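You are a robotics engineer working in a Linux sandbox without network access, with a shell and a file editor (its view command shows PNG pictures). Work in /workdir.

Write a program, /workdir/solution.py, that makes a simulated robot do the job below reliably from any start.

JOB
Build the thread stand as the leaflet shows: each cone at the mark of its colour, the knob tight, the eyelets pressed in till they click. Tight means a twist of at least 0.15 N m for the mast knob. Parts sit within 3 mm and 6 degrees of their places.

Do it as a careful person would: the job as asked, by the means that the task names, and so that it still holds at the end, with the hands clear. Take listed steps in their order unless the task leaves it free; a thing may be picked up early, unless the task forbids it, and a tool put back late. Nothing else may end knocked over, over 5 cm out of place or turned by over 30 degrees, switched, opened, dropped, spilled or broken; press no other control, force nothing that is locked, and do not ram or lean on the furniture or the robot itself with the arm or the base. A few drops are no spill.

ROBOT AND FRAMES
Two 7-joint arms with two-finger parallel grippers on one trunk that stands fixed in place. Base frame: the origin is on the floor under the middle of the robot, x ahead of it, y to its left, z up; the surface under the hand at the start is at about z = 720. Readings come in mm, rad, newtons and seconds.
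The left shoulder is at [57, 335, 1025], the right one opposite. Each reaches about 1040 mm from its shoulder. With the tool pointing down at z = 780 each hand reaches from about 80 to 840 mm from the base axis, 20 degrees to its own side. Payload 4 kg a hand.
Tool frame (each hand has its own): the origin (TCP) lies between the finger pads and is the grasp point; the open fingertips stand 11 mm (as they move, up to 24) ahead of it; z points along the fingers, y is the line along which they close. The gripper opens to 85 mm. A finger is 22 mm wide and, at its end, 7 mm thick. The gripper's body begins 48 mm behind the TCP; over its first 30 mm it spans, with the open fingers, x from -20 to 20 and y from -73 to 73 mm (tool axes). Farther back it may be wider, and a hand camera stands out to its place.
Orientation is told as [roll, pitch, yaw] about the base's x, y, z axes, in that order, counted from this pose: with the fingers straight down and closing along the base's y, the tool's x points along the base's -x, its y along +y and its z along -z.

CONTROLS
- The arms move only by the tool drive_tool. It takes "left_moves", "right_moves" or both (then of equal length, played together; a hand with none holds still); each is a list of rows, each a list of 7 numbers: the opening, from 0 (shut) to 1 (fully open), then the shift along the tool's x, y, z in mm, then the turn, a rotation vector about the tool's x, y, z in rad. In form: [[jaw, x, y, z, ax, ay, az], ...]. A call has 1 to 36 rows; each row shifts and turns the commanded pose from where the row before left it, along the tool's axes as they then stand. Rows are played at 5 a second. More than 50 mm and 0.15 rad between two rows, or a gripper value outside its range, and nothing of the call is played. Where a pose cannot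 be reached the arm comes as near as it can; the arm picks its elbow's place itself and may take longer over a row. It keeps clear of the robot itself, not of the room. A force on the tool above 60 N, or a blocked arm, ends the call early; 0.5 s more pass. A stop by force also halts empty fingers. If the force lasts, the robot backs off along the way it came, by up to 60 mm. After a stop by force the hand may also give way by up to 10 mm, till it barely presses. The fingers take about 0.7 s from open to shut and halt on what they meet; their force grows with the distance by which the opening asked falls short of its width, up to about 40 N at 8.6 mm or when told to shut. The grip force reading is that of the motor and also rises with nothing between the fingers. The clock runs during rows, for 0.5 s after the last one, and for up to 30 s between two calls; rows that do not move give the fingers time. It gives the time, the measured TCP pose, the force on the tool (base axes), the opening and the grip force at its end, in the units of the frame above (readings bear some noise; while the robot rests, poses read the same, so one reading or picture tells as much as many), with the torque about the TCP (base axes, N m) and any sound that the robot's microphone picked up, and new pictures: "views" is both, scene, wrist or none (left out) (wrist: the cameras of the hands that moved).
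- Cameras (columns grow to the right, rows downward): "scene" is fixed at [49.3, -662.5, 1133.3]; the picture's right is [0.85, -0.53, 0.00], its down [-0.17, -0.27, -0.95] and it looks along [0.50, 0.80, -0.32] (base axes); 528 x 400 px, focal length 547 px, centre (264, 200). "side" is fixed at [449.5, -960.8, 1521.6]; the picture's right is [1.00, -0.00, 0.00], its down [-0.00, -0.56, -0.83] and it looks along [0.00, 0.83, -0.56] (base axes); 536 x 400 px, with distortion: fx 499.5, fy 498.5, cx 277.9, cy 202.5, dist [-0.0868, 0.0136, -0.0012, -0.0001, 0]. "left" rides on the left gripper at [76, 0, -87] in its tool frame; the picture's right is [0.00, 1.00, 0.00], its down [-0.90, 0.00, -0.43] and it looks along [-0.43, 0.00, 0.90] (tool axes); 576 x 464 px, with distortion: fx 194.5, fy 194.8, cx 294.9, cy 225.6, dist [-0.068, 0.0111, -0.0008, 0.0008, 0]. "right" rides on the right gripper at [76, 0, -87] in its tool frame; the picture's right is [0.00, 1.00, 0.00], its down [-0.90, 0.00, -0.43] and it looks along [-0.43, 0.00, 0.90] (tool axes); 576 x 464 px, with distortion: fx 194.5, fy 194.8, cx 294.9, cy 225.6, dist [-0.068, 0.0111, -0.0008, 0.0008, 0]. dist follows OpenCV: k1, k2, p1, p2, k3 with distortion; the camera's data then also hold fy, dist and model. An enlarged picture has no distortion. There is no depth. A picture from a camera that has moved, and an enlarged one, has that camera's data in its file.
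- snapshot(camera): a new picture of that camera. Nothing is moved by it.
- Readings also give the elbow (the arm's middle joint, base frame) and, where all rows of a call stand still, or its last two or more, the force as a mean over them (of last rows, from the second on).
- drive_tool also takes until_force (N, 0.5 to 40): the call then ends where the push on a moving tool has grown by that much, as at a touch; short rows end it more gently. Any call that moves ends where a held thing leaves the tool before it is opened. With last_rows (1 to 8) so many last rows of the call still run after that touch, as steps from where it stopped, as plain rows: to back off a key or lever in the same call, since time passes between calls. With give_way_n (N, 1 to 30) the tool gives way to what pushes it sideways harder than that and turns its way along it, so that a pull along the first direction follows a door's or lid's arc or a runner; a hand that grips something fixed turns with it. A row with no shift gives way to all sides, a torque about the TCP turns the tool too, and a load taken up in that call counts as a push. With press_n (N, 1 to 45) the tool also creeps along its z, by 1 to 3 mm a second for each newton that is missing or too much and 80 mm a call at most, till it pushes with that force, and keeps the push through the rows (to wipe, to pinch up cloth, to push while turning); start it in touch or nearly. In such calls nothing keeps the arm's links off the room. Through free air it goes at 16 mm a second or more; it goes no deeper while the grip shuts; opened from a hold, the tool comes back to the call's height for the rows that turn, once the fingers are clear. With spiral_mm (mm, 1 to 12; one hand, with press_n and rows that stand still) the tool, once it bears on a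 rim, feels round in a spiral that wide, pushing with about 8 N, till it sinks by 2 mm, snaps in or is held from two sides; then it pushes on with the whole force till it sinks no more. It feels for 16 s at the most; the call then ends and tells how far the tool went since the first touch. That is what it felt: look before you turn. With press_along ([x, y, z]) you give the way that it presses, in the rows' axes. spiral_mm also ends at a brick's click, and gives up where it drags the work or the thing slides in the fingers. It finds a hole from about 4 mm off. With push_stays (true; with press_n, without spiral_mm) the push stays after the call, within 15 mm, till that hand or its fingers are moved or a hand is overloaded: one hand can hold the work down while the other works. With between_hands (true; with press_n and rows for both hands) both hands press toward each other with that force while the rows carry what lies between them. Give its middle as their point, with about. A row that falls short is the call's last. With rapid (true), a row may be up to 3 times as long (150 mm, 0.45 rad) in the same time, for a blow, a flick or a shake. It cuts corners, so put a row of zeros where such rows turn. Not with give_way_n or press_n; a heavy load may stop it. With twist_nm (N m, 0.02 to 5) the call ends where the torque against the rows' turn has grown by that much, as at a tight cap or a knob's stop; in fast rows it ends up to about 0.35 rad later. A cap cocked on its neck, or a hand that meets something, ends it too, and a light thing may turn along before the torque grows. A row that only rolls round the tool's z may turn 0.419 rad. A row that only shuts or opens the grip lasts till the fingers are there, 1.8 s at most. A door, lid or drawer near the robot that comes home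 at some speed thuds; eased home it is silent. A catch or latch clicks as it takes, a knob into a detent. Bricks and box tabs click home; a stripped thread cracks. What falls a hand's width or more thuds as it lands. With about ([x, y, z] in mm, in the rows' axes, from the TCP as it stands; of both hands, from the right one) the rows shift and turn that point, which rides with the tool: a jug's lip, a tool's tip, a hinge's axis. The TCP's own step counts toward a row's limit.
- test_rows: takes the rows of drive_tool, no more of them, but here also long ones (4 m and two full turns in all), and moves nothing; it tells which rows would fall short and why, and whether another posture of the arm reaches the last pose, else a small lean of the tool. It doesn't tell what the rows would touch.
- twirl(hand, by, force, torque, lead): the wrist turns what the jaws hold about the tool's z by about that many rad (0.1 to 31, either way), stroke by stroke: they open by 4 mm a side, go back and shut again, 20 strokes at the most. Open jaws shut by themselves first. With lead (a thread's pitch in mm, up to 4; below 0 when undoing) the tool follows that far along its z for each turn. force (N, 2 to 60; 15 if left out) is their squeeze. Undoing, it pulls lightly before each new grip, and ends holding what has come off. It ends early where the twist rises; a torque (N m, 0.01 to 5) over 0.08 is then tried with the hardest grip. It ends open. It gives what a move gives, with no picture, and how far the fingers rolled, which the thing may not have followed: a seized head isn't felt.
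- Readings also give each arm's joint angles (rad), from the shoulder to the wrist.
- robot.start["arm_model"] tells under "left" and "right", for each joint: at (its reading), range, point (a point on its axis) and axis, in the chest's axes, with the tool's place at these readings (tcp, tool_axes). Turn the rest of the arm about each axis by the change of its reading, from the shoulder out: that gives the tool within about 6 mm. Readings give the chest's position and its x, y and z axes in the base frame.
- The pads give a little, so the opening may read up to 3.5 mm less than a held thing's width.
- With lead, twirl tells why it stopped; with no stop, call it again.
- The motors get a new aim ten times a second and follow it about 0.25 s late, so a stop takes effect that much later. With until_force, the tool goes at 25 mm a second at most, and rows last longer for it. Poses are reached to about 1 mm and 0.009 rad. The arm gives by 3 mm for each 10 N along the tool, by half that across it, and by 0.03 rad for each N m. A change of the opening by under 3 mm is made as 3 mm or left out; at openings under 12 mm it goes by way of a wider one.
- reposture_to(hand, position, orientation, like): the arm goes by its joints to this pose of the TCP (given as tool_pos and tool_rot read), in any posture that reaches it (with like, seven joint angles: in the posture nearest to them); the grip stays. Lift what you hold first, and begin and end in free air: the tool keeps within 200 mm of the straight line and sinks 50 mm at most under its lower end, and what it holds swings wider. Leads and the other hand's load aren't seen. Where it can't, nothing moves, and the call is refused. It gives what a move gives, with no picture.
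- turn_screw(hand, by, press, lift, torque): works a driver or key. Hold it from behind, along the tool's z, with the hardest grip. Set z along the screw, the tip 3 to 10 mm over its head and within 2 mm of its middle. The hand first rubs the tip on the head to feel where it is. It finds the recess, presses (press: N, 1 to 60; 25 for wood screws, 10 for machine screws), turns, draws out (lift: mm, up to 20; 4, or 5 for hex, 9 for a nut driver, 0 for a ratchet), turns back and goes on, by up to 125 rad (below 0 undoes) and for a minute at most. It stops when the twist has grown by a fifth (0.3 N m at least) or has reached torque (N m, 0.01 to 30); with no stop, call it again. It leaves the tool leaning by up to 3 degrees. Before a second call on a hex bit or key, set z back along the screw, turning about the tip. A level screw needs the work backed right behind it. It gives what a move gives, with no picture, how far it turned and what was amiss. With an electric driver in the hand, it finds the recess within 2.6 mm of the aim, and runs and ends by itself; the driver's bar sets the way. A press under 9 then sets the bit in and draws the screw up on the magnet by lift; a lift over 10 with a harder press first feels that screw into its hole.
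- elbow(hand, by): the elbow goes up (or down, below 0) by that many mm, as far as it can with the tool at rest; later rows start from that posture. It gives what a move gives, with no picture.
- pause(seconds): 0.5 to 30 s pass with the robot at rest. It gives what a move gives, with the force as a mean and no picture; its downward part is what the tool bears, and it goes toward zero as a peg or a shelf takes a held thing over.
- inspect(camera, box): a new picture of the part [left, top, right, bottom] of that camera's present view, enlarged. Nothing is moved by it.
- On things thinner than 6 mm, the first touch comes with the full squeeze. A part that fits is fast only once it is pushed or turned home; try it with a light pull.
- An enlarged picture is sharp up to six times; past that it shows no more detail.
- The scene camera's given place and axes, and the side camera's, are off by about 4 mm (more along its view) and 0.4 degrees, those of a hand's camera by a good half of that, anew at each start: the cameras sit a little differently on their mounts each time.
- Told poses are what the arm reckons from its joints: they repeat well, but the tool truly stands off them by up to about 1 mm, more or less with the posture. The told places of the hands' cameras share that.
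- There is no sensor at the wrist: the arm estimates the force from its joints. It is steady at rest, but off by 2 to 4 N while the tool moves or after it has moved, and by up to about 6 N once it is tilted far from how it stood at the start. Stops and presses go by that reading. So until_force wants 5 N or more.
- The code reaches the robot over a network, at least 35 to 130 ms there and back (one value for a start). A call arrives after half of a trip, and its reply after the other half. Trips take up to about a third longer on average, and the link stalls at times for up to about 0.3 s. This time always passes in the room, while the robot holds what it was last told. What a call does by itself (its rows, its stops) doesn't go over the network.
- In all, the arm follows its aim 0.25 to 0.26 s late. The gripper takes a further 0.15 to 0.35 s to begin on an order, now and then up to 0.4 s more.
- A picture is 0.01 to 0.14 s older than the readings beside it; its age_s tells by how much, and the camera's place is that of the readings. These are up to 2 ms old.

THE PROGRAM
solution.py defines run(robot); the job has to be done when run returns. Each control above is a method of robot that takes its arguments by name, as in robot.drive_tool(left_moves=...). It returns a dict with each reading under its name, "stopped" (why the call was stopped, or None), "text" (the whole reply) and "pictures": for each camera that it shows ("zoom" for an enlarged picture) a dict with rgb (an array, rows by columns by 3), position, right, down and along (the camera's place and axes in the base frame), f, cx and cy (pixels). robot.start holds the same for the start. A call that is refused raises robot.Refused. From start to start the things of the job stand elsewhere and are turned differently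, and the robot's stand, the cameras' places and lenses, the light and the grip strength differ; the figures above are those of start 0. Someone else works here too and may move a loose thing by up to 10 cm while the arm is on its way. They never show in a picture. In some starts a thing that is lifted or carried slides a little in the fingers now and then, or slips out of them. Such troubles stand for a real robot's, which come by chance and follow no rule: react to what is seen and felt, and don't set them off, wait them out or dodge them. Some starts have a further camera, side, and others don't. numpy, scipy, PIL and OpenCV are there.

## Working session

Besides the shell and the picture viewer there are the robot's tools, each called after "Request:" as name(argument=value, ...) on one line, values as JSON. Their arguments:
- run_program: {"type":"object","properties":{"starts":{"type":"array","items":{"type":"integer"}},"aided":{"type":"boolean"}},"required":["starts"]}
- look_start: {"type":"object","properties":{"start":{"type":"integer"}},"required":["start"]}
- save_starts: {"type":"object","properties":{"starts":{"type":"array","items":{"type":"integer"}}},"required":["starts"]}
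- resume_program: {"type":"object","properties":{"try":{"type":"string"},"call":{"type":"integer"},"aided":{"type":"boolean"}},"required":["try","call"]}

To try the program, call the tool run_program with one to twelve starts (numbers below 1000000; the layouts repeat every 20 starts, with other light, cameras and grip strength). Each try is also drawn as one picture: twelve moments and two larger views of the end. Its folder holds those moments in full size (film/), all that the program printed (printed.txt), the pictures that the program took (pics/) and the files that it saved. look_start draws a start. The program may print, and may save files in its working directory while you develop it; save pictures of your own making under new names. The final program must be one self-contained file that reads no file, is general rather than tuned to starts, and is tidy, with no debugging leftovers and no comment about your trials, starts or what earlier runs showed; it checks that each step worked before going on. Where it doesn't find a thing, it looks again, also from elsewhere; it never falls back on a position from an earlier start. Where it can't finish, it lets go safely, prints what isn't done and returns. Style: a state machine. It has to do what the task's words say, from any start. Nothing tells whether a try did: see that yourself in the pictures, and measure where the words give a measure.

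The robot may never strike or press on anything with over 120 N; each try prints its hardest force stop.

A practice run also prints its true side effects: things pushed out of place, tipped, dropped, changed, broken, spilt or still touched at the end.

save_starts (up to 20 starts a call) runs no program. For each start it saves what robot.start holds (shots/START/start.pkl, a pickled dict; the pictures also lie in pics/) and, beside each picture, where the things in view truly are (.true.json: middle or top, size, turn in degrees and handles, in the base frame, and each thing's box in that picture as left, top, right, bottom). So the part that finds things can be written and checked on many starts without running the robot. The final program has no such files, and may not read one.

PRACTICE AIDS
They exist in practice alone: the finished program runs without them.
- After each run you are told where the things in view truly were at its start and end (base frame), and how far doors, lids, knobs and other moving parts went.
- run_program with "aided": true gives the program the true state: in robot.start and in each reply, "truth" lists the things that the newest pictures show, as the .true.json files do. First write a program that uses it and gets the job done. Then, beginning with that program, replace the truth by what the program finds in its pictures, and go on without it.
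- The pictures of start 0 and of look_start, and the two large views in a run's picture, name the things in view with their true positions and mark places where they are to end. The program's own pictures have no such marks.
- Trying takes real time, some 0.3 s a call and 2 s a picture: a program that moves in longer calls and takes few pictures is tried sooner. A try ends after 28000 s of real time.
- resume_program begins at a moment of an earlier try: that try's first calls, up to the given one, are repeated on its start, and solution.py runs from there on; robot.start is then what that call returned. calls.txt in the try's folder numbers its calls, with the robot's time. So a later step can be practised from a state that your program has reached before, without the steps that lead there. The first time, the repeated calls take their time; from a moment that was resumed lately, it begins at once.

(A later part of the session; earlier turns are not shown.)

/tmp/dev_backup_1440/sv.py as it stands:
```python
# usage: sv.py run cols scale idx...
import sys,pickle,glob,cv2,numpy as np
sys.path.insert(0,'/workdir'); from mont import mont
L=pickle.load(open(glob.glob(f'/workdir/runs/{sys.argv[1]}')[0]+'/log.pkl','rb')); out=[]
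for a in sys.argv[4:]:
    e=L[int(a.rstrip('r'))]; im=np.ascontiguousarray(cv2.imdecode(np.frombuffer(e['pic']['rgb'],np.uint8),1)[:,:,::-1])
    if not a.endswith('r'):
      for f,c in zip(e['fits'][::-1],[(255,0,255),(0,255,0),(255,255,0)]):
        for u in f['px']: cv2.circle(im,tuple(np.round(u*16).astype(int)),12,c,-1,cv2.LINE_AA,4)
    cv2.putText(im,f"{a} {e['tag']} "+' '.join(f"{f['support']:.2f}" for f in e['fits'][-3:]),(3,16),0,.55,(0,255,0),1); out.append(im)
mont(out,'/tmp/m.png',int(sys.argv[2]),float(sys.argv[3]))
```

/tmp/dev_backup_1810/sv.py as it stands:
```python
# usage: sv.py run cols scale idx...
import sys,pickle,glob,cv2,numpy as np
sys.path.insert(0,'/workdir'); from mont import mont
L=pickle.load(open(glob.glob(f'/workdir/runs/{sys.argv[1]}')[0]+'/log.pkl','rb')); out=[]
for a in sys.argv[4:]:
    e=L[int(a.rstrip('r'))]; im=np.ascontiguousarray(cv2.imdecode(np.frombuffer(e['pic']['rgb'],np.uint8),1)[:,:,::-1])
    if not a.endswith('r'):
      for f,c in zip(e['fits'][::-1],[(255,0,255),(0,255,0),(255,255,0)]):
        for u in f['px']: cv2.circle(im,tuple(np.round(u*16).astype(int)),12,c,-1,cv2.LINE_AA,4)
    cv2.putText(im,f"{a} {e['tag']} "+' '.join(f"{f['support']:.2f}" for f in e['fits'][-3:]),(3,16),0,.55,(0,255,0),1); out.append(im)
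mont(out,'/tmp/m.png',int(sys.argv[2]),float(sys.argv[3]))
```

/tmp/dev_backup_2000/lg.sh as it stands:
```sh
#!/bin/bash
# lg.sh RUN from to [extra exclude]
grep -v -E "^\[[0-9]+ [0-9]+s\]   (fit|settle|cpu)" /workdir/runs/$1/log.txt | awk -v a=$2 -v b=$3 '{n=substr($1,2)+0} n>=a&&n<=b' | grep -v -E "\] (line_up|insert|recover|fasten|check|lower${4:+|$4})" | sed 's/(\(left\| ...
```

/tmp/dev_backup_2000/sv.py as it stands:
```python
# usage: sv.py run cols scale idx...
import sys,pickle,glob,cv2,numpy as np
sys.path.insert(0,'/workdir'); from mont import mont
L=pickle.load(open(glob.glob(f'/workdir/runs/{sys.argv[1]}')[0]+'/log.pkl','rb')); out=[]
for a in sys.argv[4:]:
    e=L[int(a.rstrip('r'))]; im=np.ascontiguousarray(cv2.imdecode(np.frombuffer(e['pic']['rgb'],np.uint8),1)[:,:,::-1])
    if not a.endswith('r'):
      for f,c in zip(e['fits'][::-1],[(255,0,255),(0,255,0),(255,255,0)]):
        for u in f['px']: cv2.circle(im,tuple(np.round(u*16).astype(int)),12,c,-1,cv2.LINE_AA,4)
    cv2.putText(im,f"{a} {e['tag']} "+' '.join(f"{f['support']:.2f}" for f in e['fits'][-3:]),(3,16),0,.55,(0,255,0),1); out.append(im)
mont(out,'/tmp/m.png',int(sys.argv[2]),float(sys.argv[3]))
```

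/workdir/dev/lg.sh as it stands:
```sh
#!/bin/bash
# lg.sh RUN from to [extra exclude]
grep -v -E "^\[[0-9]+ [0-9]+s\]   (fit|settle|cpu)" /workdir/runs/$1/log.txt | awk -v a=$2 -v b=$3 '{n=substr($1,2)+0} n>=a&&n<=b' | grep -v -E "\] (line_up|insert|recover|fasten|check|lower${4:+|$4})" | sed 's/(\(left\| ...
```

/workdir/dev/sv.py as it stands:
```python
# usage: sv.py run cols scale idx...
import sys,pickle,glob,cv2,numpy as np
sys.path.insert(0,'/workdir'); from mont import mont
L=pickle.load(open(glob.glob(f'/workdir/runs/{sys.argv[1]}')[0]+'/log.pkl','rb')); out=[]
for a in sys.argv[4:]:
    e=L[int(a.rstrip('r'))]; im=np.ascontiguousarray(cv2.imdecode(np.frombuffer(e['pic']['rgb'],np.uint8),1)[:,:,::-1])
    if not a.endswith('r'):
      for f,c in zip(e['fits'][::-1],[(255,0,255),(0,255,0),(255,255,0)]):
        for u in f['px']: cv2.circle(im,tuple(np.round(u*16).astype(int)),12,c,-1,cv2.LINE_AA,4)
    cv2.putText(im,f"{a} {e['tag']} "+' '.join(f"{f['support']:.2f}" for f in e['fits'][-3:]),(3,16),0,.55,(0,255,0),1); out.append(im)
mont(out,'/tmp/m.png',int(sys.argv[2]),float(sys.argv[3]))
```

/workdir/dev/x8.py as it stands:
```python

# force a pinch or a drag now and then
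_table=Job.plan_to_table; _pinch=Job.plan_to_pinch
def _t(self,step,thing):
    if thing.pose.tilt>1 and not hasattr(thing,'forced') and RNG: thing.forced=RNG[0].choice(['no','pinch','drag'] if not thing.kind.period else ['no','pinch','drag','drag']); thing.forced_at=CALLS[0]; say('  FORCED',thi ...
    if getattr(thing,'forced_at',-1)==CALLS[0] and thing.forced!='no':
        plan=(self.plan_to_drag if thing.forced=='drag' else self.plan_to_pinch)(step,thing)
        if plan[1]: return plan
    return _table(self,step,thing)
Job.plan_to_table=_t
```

Request:
run_program(starts=[513,535,556,578], aided=true)

```text
start 513: the program ran to its end; ended at 1740 s after 949 calls; force stops 0; side effects: none; picture: runs/023_start513/film.png
truly, at the start (base frame, mm): thread stand base middle [596.0, -90.0, 762.0], turned -88.0 degrees; rubber pad middle [474.0, 151.0, 724.0], turned -76.0 degrees; cone holder middle [562.0, -349.0, 740.0], turned -20.0 degrees; blue thread cone middle [468.0, 38.0, 774.0], turned -67.0 degrees; rubber pad middle [370.0, 52.0, 724.0], turned 112.0 degrees; cone holder middle [652.0, -453.0, 740.0], turned 80.0 degrees; red thread cone middle [710.0, 188.0, 774.0], turned -74.0 degrees; rubber pad middle [371.0, 161.0, 724.0], turned -59.0 degrees; cone holder middle [404.0, -274.0, 740.0], turned 115.0 degrees; yellow thread cone middle [612.0, 108.0, 774.0], turned -65.0 degrees; lower mast middle [587.0, -273.0, 787.0], turned -87.0 degrees; mast coupler middle [738.0, -370.0, 752.0], turned 89.0 degrees; threaded mast middle [633.0, -271.0, 798.0], turned -87.0 degrees; guide arm middle [410.0, -112.0, 730.0], turned -151.0 degrees; mast knob middle [514.0, -432.0, 727.0], turned 17.0 degrees; thread eyelet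 middle [475.0, -279.0, 752.0], turned -87.0 degrees
truly, at the end (base frame, mm): thread stand base middle [596.0, -90.0, 762.0], turned -88.0 degrees; rubber pad middle [566.0, 11.0, 738.0], turned -71.0 degrees; cone holder middle [562.0, -349.0, 740.0], turned -20.0 degrees; blue thread cone middle [468.0, 38.0, 774.0], turned -67.0 degrees; rubber pad middle [588.0, -168.0, 738.0], turned 100.0 degrees; cone holder middle [652.0, -453.0, 740.0], turned 80.0 degrees; red thread cone middle [710.0, 188.0, 774.0], turned -74.0 degrees; rubber pad middle [585.0, -90.0, 738.0], turned -72.0 degrees; cone holder middle [404.0, -274.0, 740.0], turned 115.0 degrees; yellow thread cone middle [612.0, 108.0, 774.0], turned -65.0 degrees; lower mast middle [587.0, -273.0, 787.0], turned -87.0 degrees; mast coupler middle [738.0, -370.0, 752.0], turned 89.0 degrees; threaded mast middle [633.0, -271.0, 798.0], turned -87.0 degrees; guide arm middle [410.0, -112.0, 730.0], turned -151.0 degrees; mast knob middle [514.0, -432.0, 727.0], turned 17.0 degrees; thread eyelet middle [475.0, -279.0, 752.0], turned -87.0 degrees
Not finished, because the pad was not found. Not in place: pad, cone holder, cone holder, cone holder, yellow cone, red cone, blue cone, lower mast, coupler, threaded mast, guide arm, knob, eyelet, eyelet, eyelet.
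1973s real ['124:carry:pad:the part left the fingers', '236:search:pad:the pad was not found', '349:search:pad:the pad was not found', '452:search:pad:the pad was not found', '556:search:pad:the pad was not found', '648:search:pad:the pad was not found'] 9

start 535: the program ran to its end; ended at 2128 s after 1318 calls; force stops 0; side effects: none; picture: runs/023_start535/film.png
truly, at the start (base frame, mm): thread stand base middle [653.0, 105.0, 762.0], turned -88.0 degrees; rubber pad middle [499.0, 371.0, 724.0], turned -64.0 degrees; cone holder middle [414.0, 154.0, 740.0], turned 39.0 degrees; blue thread cone middle [601.0, 356.0, 774.0], turned -97.0 degrees; rubber pad middle [535.0, 268.0, 724.0], turned 131.0 degrees; cone holder middle [446.0, -120.0, 740.0], turned 99.0 degrees; red thread cone middle [695.0, 384.0, 774.0], turned 28.0 degrees; rubber pad middle [404.0, 322.0, 724.0], turned 173.0 degrees; cone holder middle [387.0, -132.0, 740.0], turned 62.0 degrees; yellow thread cone middle [700.0, 304.0, 774.0], turned -90.0 degrees; lower mast middle [648.0, -97.0, 787.0], turned -101.0 degrees; mast coupler middle [441.0, -53.0, 752.0], turned 26.0 degrees; threaded mast middle [693.0, -106.0, 798.0], turned -101.0 degrees; guide arm middle [495.0, 122.0, 730.0], turned -91.0 degrees; mast knob middle [564.0, -210.0, 727.0], turned -111.0 degrees; thread eyelet middle [538.0, -75.0, 752.0], turned -101.0 degrees
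truly, at the end (base frame, mm): thread stand base middle [653.0, 105.0, 762.0], turned -88.0 degrees; rubber pad middle [639.0, 183.0, 738.0], turned -75.0 degrees; cone holder middle [642.0, 105.0, 763.0], turned 42.0 degrees; blue thread cone middle [639.0, 183.0, 797.0], turned -110.0 degrees; rubber pad middle [643.0, 105.0, 738.0], turned 118.0 degrees; cone holder middle [639.0, 183.0, 763.0], turned -14.0 degrees; red thread cone middle [642.0, 105.0, 797.0], turned 15.0 degrees; rubber pad middle [645.0, 27.0, 738.0], turned 141.0 degrees; cone holder middle [645.0, 27.0, 763.0], turned 63.0 degrees; yellow thread cone middle [645.0, 26.0, 797.0], turned -117.0 degrees; lower mast middle [692.0, 53.0, 763.0], turned -88.0 degrees; mast coupler middle [555.0, 366.0, 731.0], turned -120.0 degrees; threaded mast middle [693.0, -106.0, 798.0], turned -101.0 degrees; guide arm middle [495.0, 122.0, 730.0], turned -91.0 degrees; mast knob middle [564.0, -210.0, 727.0], turned -111.0 degrees; thread eyelet middle [539.0, -75.0, 752.0], turned -101.0 degrees
Not finished, because the coupler cannot be reached. Not in place: coupler, threaded mast, guide arm, knob, eyelet, eyelet, eyelet.
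2526s real ['76:lower:pad:the part left the fingers', '97:grip:pad:the part left the fingers', '246:carry:cone holder:the part left the fingers', '313:carry:yellow cone:the part left the fingers', '510:carry:lower mast:the part left the fingers', '618:search:lower mast:the lower mast was not found'] 18

start 556: the program ran to its end; ended at 1758 s after 1107 calls; force stops 0; side effects: none; picture: runs/023_start556/film.png
truly, at the start (base frame, mm): thread stand base middle [461.0, 58.0, 762.0], turned -90.0 degrees; rubber pad middle [333.0, 335.0, 724.0], turned -80.0 degrees; cone holder middle [318.0, -126.0, 740.0], turned -149.0 degrees; blue thread cone middle [440.0, 325.0, 774.0], turned 179.0 degrees; rubber pad middle [367.0, 238.0, 724.0], turned -87.0 degrees; cone holder middle [253.0, -156.0, 740.0], turned 137.0 degrees; red thread cone middle [524.0, 323.0, 774.0], turned -102.0 degrees; rubber pad middle [247.0, 330.0, 724.0], turned -167.0 degrees; cone holder middle [299.0, 229.0, 740.0], turned -53.0 degrees; yellow thread cone middle [441.0, 249.0, 774.0], turned -86.0 degrees; lower mast middle [498.0, -150.0, 787.0], turned -91.0 degrees; mast coupler middle [364.0, -282.0, 752.0], turned -162.0 degrees; threaded mast middle [544.0, -151.0, 798.0], turned -91.0 degrees; guide arm middle [248.0, 74.0, 730.0], turned 62.0 degrees; mast knob middle [613.0, -179.0, 727.0], turned -35.0 degrees; thread eyelet middle [386.0, -147.0, 752.0], turned -91.0 degrees
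truly, at the end (base frame, mm): thread stand base middle [461.0, 58.0, 762.0], turned -90.0 degrees; rubber pad middle [451.0, -20.0, 738.0], turned -124.0 degrees; cone holder middle [450.0, -20.0, 763.0], turned -148.0 degrees; blue thread cone middle [449.0, 137.0, 797.0], turned 150.0 degrees; rubber pad middle [450.0, 58.0, 738.0], turned -103.0 degrees; cone holder middle [450.0, 58.0, 763.0], turned 137.0 degrees; red thread cone middle [450.0, 58.0, 797.0], turned -101.0 degrees; rubber pad middle [449.0, 136.0, 738.0], turned -165.0 degrees; cone holder middle [449.0, 136.0, 763.0], turned -64.0 degrees; yellow thread cone middle [450.0, -21.0, 797.0], turned -159.0 degrees; lower mast middle [503.0, 58.0, 794.0], turned 90.0 degrees; mast coupler middle [502.0, 58.0, 856.0], turned -90.0 degrees; threaded mast middle [499.0, 58.0, 929.0], turned 0.0 degrees; guide arm middle [470.0, 58.0, 976.0], turned -90.0 degrees; mast knob middle [609.0, -53.0, 734.0], turned 133.0 degrees; thread eyelet middle [385.0, -147.0, 752.0], turned -91.0 degrees
Not finished, because the knob was not found. Not in place: knob, eyelet, eyelet, eyelet.
2081s real ['122:carry:pad:the part left the fingers', '237:carry:cone holder:the part left the fingers', '259:carry:yellow cone:the part left the fingers', '435:grip:threaded mast:the part left the fingers', '498:grip:guide arm:the part left the fingers', '570:grip:knob:the part left the fingers'] 14

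start 578: the program ran to its end; ended at 1772 s after 1152 calls; force stops 0; side effects: none; picture: runs/023_start578/film.png
truly, at the start (base frame, mm): thread stand base middle [546.0, 20.0, 762.0], turned -91.0 degrees; rubber pad middle [391.0, 270.0, 724.0], turned -95.0 degrees; cone holder middle [391.0, -290.0, 740.0], turned -77.0 degrees; blue thread cone middle [414.0, 174.0, 774.0], turned 175.0 degrees; rubber pad middle [294.0, 101.0, 724.0], turned 71.0 degrees; cone holder middle [650.0, -314.0, 740.0], turned 81.0 degrees; red thread cone middle [509.0, 224.0, 774.0], turned 98.0 degrees; rubber pad middle [301.0, 217.0, 724.0], turned -31.0 degrees; cone holder middle [328.0, -134.0, 740.0], turned -161.0 degrees; yellow thread cone middle [590.0, 194.0, 774.0], turned -88.0 degrees; lower mast middle [511.0, -204.0, 787.0], turned -109.0 degrees; mast coupler middle [300.0, -49.0, 752.0], turned 145.0 degrees; threaded mast middle [555.0, -220.0, 798.0], turned -109.0 degrees; guide arm middle [412.0, 26.0, 730.0], turned -96.0 degrees; mast knob middle [530.0, -286.0, 727.0], turned -110.0 degrees; thread eyelet middle [406.0, -167.0, 752.0], turned -109.0 degrees
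truly, at the end (base frame, mm): thread stand base middle [546.0, 20.0, 762.0], turned -91.0 degrees; rubber pad middle [533.0, -58.0, 738.0], turned -128.0 degrees; cone holder middle [535.0, 20.0, 763.0], turned -32.0 degrees; blue thread cone middle [535.0, 98.0, 797.0], turned 178.0 degrees; rubber pad middle [534.0, 20.0, 738.0], turned 85.0 degrees; cone holder middle [535.0, 98.0, 763.0], turned 133.0 degrees; red thread cone middle [535.0, 20.0, 797.0], turned 82.0 degrees; rubber pad middle [536.0, 98.0, 738.0], turned -35.0 degrees; cone holder middle [533.0, -57.0, 763.0], turned -159.0 degrees; yellow thread cone middle [533.0, -58.0, 797.0], turned -151.0 degrees; lower mast middle [588.0, 20.0, 794.0], turned -91.0 degrees; mast coupler middle [587.0, 20.0, 856.0], turned 179.0 degrees; threaded mast middle [584.0, 20.0, 929.0], turned -1.0 degrees; guide arm middle [555.0, 22.0, 977.0], turned -93.0 degrees; mast knob middle [581.0, 21.0, 995.0], turned -133.0 degrees; thread eyelet middle [528.0, 23.0, 976.0], turned -93.0 degrees
The thread stand is built.
2796s real ['68:carry:pad:the part left the fingers', '196:carry:cone holder:the part left the fingers', '252:approach:cone holder:the cone holder is not where it wa', '342:carry:yellow cone:the part left the fingers', '405:carry:blue cone:the part left the fingers', '443:carry:blue cone:the part left the fingers'] 11
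```

```bash
cd /workdir; dev/lg.sh 023_start513 120 240 "carry|grip|choose" | cut -c1-170| head -30;  awk '{n=substr($1,2)+0} n>=124&&n<=236' runs/023_start513/log.txt | grep -E "fit v" | awk '{k=$4$5$6; if (!(k in s) || $8>s[k]) {s[k]=$8; l[k]=$0}} END {for (k in l) print l[k]}' | sort -k1.2n | cut -c1-120
```

```text
121 TRUE rubber pad [473, 151, 808] tilt 0 yaw -76.0 [803, 812]
122 TRUE rubber pad [566, 11, 738] tilt 0 yaw -71.0 [734, 743]
122 HEARD heard: thud
122 DROP pad row 10 [582.95 -12.63 843.21] yaw 2.0 tilt 0.2 None
124 SHORT at [582.5 -11.7 866.1] yaw 62.1 tilt 179.8 for [583.82 -12.33 841.85] yaw 62.2 tilt 179.9 d 24.5 J [0.323, 0.99, -0.644, 1.012, 0.553, 1.293
124 TROUBLE Dropped the part left the fingers
128 search:pad 
140 spot pad ['0.30@[ 566. -152. 761.]t90', '0.28@[549. 11. 761.]t90', '0.25@[595. 4. 761.]t90']
140 spot pad ['0.46@[ 588. -157. 752.]t0', '0.44@[569. 6. 752.]t0', '0.36@[586. -83. 752.]t0']
198 spot pad ['0.45@[ 376. -488. 720.]t0', '0.32@[645. 320. 720.]t0', '0.30@[385. 296. 720.]t0']
198 spot pad ['0.36@[495. 308. 747.]t90', '0.28@[664. 296. 747.]t90', '0.27@[ 399. -468. 747.]t90']
198 spot pad ['0.48@[ 580. -164. 752.]t0', '0.41@[569. 6. 752.]t0', '0.36@[582. -85. 752.]t0']
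198 spot pad ['0.38@[ 712. -242. 779.]t90']
236 TROUBLE Trouble the pad was not found
240 search:pad 
[131 250s]   fit v[27] sup 0.01 n 140 moved [ 0.11  0.01 -0.29] [-0.  0. -0.]
[150 278s]   fit v[31, 32, 33] sup 0.75 n 450 moved [-3.25  0.08  0.49] [ 2.2 27.7 -0.6]
[160 300s]   fit v[34, 35, 36] sup 0.95 n 219 moved [ 0.25 -0.54  1.53] [14.1  3.4 -1.2]
[169 313s]   fit v[37, 38, 39] sup 0.85 n 162 moved [-0.42 -0.43  1.32] [11.1 -3.4  2.5]
[178 329s]   fit v[40, 41, 42] sup 0.90 n 217 moved [ 2.75 -1.46 -4.81] [9.  9.6 0.4]
[207 382s]   fit v[49, 50, 51] sup 0.92 n 212 moved [-0.16 -0.55  2.17] [16.8 -0.8 -0.1]
[217 401s]   fit v[52, 53, 54] sup 0.76 n 418 moved [-3.03  0.72  7.19] [ 2.9 12.3  0.7]
[227 423s]   fit v[55, 56, 57] sup 0.89 n 55 moved [ 0.01 -0.45 -0.34] [ 4.6 -1.   0.3]
[236 439s]   fit v[58, 59, 60] sup 0.47 n 128 moved [-1.86 -1.28 -3.19] [-0.2  6.5 -0.1]
```

```bash
cd /workdir/dev; awk '{n=substr($1,2)+0} n==150' ../runs/023_start513/log.txt | cut -c1-120; python3 sv.py 023_start513 3 0.7 28r 29r 30r 31 32 33
```

```text
[150 278s]   fit v[31, 32, 33] sup 0.11 n 453 moved [-1.83  1.41  0.  ] [0. 0. 0.]
[150 278s]   fit v[31, 32, 33] sup 0.34 n 125 moved [0.07 0.08 0.  ] [0. 0. 0.]
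[150 278s]   fit v[31, 32, 33] sup 0.13 n 464 moved [-0.86 -0.51  0.  ] [0. 0. 0.]
[150 278s]   fit v[31, 32, 33] sup 0.11 n 255 moved [-0.07 -0.59  0.  ] [-0.  0.  1.]
[150 278s]   fit v[31, 32, 33] sup 0.11 n 253 moved [-0.53 -0.05  0.  ] [ 0.   0.  -0.7]
[150 278s]   fit v[31, 32, 33] sup 0.75 n 450 moved [-3.25  0.08  0.49] [ 2.2 27.7 -0.6]
[150 278s]   fit v[31, 32, 33] sup 0.75 n 450 moved [-0.05  0.    0.03] [-0.   0.9 -1.3]
[150 278s]   fit v[31, 32, 33] sup 0.73 n 451 moved [-3.06  0.9   7.01] [ 2.1 13.2 -1.3]
[150 278s]   fit v[31, 32, 33] sup 0.75 n 449 moved [-0.02  0.    0.02] [-0.   0.3 -1.1]
[150 278s]   fit v[31, 32, 33] sup 0.74 n 449 moved [3.39 0.08 0.56] [  1.  -30.7  -2.8]
[150 278s]   fit v[31, 32, 33] sup 0.74 n 449 moved [ 0.06  0.   -0.04] [ 0.2 -0.8 -0.3]
[150 278s]   fit v[31, 32, 33] sup 0.73 n 451 moved [-0.34 -4.82 14.02] [ 1.9 -1.4 -1.5]
[150 278s]   fit v[31, 32, 33] sup 0.74 n 449 moved [0. 0. 0.] [ 0.   0.  -1.1]
[150 278s]   fit v[31, 32, 33] sup 0.20 n 453 moved [-1.98  1.44  0.  ] [0. 0. 0.]
[150 278s]   fit v[31, 32, 33] sup 0.43 n 99 moved [0.42 0.1  0.  ] [0. 0. 0.]
[150 278s]   fit v[31, 32, 33] sup 0.24 n 459 moved [-0.73 -0.64  0.  ] [0. 0. 0.]
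[150 278s]   fit v[31, 32, 33] sup 0.16 n 246 moved [ 0.27 -0.47  0.  ] [-0.  0.  0.]
[150 278s]   fit v[31, 32, 33] sup 0.22 n 244 moved [ 0.82 -0.01  0.  ] [ 0. -0. -0.]
```

View /tmp/m.png

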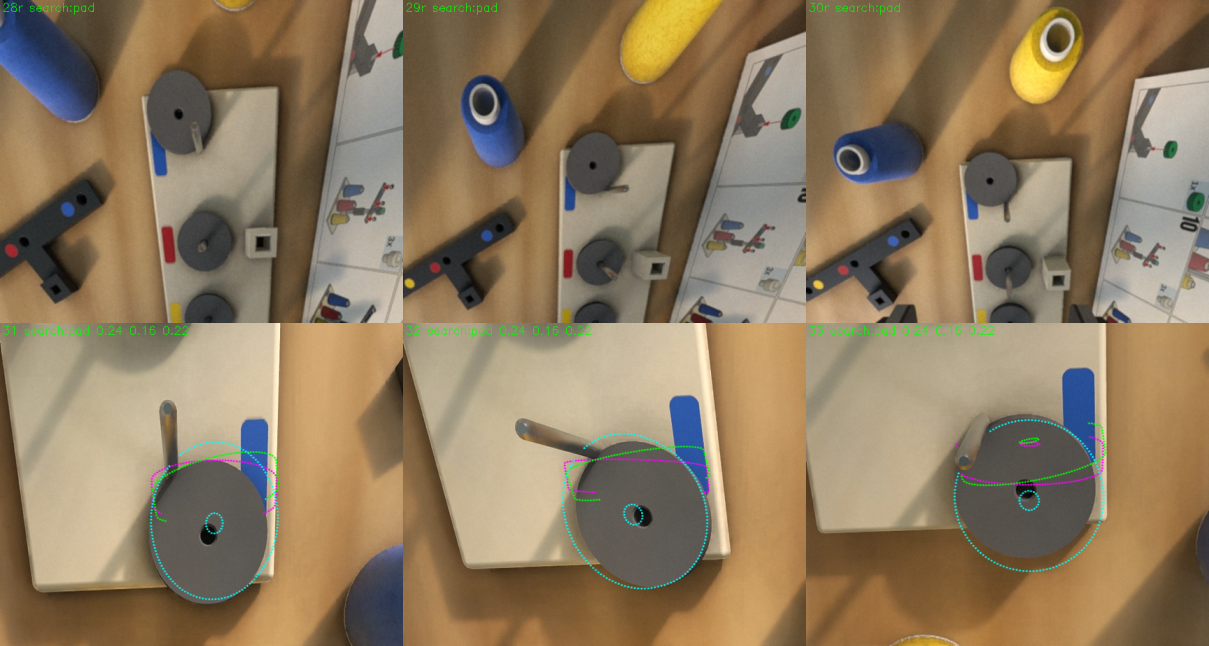

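```bash
cd /workdir; dev/lg.sh 023_start535 70 100 "  spot|choose" | head -16; echo ...; dev/lg.sh 023_start535 505 1400 "  spot|carry|grip|choose" | grep -v SHORT | head -90
```

```text
70 TRUE rubber pad [646, 27, 812] tilt 0 yaw 146.0 [807, 817]
76 TRUE rubber pad [645, 27, 738] tilt 0 yaw 141.0 [734, 743]
76 STOP stopped in row 31 (left hand): the held thing left the tool; the commanded pose is now the measured one F [2.8, -0.7, 2.6] at [645, 26.2, 768]
76 TROUBLE Dropped the part left the fingers
80 search:pad 
83 approach:pad left [534.78 268.3 742.6 ] yaw 45.0 tilt 180.0 -> [641.51 105.11 756.6 ] yaw 32.5 tilt 180.0
88 grip:pad 
95 DROP pad row 5 [535.24 268.04 803.8 ] yaw 14.7 tilt 0.2 None
97 TROUBLE Dropped the part left the fingers
...
507 TRUE lower mast [649, -98, 870] tilt 0 yaw -101.0 [810, 930]
508 TRUE lower mast [692, 53, 763] tilt 68 yaw -88.0 [734, 791]
508 HEARD heard: thud
508 DROP lower mast row 10 [689.86 83.53 873.7 ] yaw 0.6 tilt 0.1 None
510 TROUBLE Dropped the part left the fingers
514 search:lower mast 
618 TROUBLE Trouble the lower mast was not found
622 search:lower mast 
728 TROUBLE Trouble the lower mast was not found
732 search:lower mast 
838 TROUBLE Trouble the lower mast was not found
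842 search:lower mast 
946 TROUBLE Trouble the lower mast was not found
950 search:lower mast 
953 approach:coupler left [440.72 -52.2 778. ] yaw -153.6 tilt 180.0 -> [694.07 105.25 881.49] yaw -87.5 tilt 179.5
965 TRUE mast coupler [441, -53, 836] tilt 0 yaw 26.0 [804, 868]
966 TRUE mast coupler [694, 104, 920] tilt 0 yaw 92.0 [888, 952]
969 follow_base:coupler 
970 TROUBLE Trouble the lower mast is not where it was
970 set_down:coupler 
972 TRUE mast coupler [632, 346, 778] tilt 0 yaw 90.0 [746, 810]
975 TRUE mast coupler [633, 345, 756] tilt 0 yaw 90.0 [724, 788]
977 TRUE mast coupler [634, 346, 752] tilt 0 yaw 90.0 [720, 784]
977 let_go:coupler w 22.9 F [ 0. -2.7 6.3] hold [ 0.38 0.03 56.98] inseat [-0.75 0.49 -0.18] yaw 0.1 tilt 0.1
984 search:coupler 
993 approach:coupler left [632.7 346.52 778. ] yaw 90.0 tilt 180.0 -> [694.07 105.25 881.49] yaw 92.5 tilt 179.5
1005 TRUE mast coupler [633, 346, 836] tilt 0 yaw 90.0 [804, 868]
1009 follow_base:coupler 
1010 TROUBLE Trouble the lower mast is not where it was
1010 set_down:coupler 
1017 let_go:coupler w 22.9 F [ 1.9 -1.8 3.8] hold [ 0.24 0.18 57.63] inseat [ 0.19 0.59 -0.12] yaw -0.0 tilt 0.2
1023 search:coupler 
1032 approach:coupler left [633.65 346.62 778. ] yaw 180.0 tilt 180.0 -> [694.07 105.25 881.49] yaw -177.4 tilt 179.5
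1048 follow_base:coupler 
1049 TROUBLE Trouble the lower mast is not where it was
1049 set_down:coupler 
1058 let_go:coupler w 23.1 F [-1.1 -1.1 4.3] hold [ 0.31 0.12 58.06] inseat [ 0.77 0.69 -0.24] yaw 0.0 tilt 0.2
1064 search:coupler 
1073 approach:coupler left [634.22 346.72 778. ] yaw 90.0 tilt 180.0 -> [694.07 105.25 881.49] yaw 2.6 tilt 179.5
1089 follow_base:coupler 
1090 TROUBLE Trouble the lower mast is not where it was
1090 set_down:coupler 
1092 TRUE mast coupler [636, 346, 777] tilt 0 yaw 60.0 [745, 809]
1095 TRUE mast coupler [636, 346, 755] tilt 0 yaw 60.0 [723, 787]
1099 let_go:coupler w 22.9 F [-0.4 -1.1 3.2] hold [-0.4 0.04 57.75] inseat [-0.11 0.36 -0.21] yaw -0.1 tilt 0.3
1105 search:coupler 
1114 approach:coupler left [633.09 346.12 778. ] yaw -120.0 tilt 180.0 -> [694.07 105.25 881.49] yaw -87.5 tilt 179.5
1130 follow_base:coupler 
1131 TROUBLE Trouble the lower mast is not where it was
1131 set_down:coupler 
1140 let_go:coupler w 22.9 F [ 1.3 -1.2 2.8] hold [ 0.34 0.05 58.45] inseat [ 0.75 0.53 -0.33] yaw 0.0 tilt 0.3
1147 search:coupler 
1156 approach:coupler left [634.21 346.56 778. ] yaw 90.0 tilt 180.0 -> [694.07 105.25 881.49] yaw 92.5 tilt 179.5
1172 follow_base:coupler 
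1173 TROUBLE Trouble the lower mast is not where it was
1173 set_down:coupler 
1180 let_go:coupler w 23.1 F [-0.9 -0.3 4.3] hold [-0.19 0.21 58.28] inseat [0.33 0.29 0.25] yaw -0.1 tilt 0.3
1186 search:coupler 
1195 approach:coupler left [633.79 353.54 780.94] yaw -90.0 tilt 156.0 -> [693.73 112.44 884.47] yaw -87.5 tilt 156.3
1212 follow_base:coupler 
1213 TROUBLE Trouble the lower mast is not where it was
1213 set_down:coupler 
1220 let_go:coupler w 22.9 F [ 0.2 -0.7 5.7] hold [18.91 -0.09 58.9 ] inseat [-0.24 -0.15 -0.05] yaw -0.1 tilt 0.2
1227 search:coupler 
1236 approach:coupler left [633.22 353.1 780.94] yaw 90.0 tilt 156.0 -> [693.73 112.44 884.47] yaw 92.5 tilt 156.3
1249 TRUE mast coupler [638, 366, 731] tilt 90 yaw 98.0 [720, 743]
1249 STOP stopped in row 9 (left hand): the held thing left the tool; the commanded pose is now the measured one F [0.7, 1.7, 1.1] at [647, 302.9, 949
1249 HEARD heard: thud
1249 TROUBLE Dropped the part left the fingers
1253 search:coupler 
1271 FORCED pinch
1271 approach:coupler left [637.36 365.98 746.01] yaw 90.0 tilt 180.0 -> [637.36 365.98 746.01] yaw 90.0 tilt 180.0
1283 TRUE mast coupler [638, 365, 816] tilt 90 yaw -147.0 [804, 827]
1283 set_down:coupler 
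1285 TRUE mast coupler [554, 366, 756] tilt 90 yaw -157.0 [745, 768]
1288 TRUE mast coupler [554, 366, 735] tilt 91 yaw -128.0 [723, 747]
1290 TRUE mast coupler [555, 366, 732] tilt 90 yaw -136.0 [720, 743]
1290 let_go:coupler w 23.1 F [ 0. -0.3 5.5] hold [-32.15 -1.1 14.28] inseat [-0.05 -1.36 -0.16] yaw 0.2 tilt 0.3
1296 search:coupler 
1314 TROUBLE Trouble the coupler cannot be reached
1318 report:coupler 
```

```bash
cd /workdir; ls; ls dev; wc -l dev/p*.py dev/x7.py dev/x8.py; ls -d try* runs* 2>/dev/null | head
```

```text
dev
mont.py
pics
runs
shots
solution.py
start0
build.sh
c1.py
c10.py
c2.py
c3.py
c4.py
c5.py
c6.py
c7.py
c8.py
c9.py
dbg.py
dj.py
e1.py
e2.py
e3.py
e4.py
ed.py
kin.py
lens2.pkl
lg.sh
lib0.py
lint.py
mock.py
off.py
old
ortho.py
p1_geom.py
p2_models.py
p2_pieces.py
p3_vision.py
p4_hand.py
p5_chart.py
p6_scene.py
p7_plan.py
p8_job.py
r.py
res.py
show.py
stats.py
sv.py
t1.py
t10.py
t11.py
t2.py
t3.py
t4.py
t5.py
t6.py
t7.py
t8.py
t9.py
tools.py
x1.py
x2.py
x3.py
x4.py
x5.py
x6.py
x7.py
x8.py
   101 dev/p1_geom.py
   139 dev/p2_models.py
    95 dev/p2_pieces.py
   212 dev/p3_vision.py
   257 dev/p4_hand.py
   140 dev/p5_chart.py
   200 dev/p6_scene.py
   234 dev/p7_plan.py
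   809 dev/p8_job.py
    26 dev/x7.py
    10 dev/x8.py
  2223 total
runs
```

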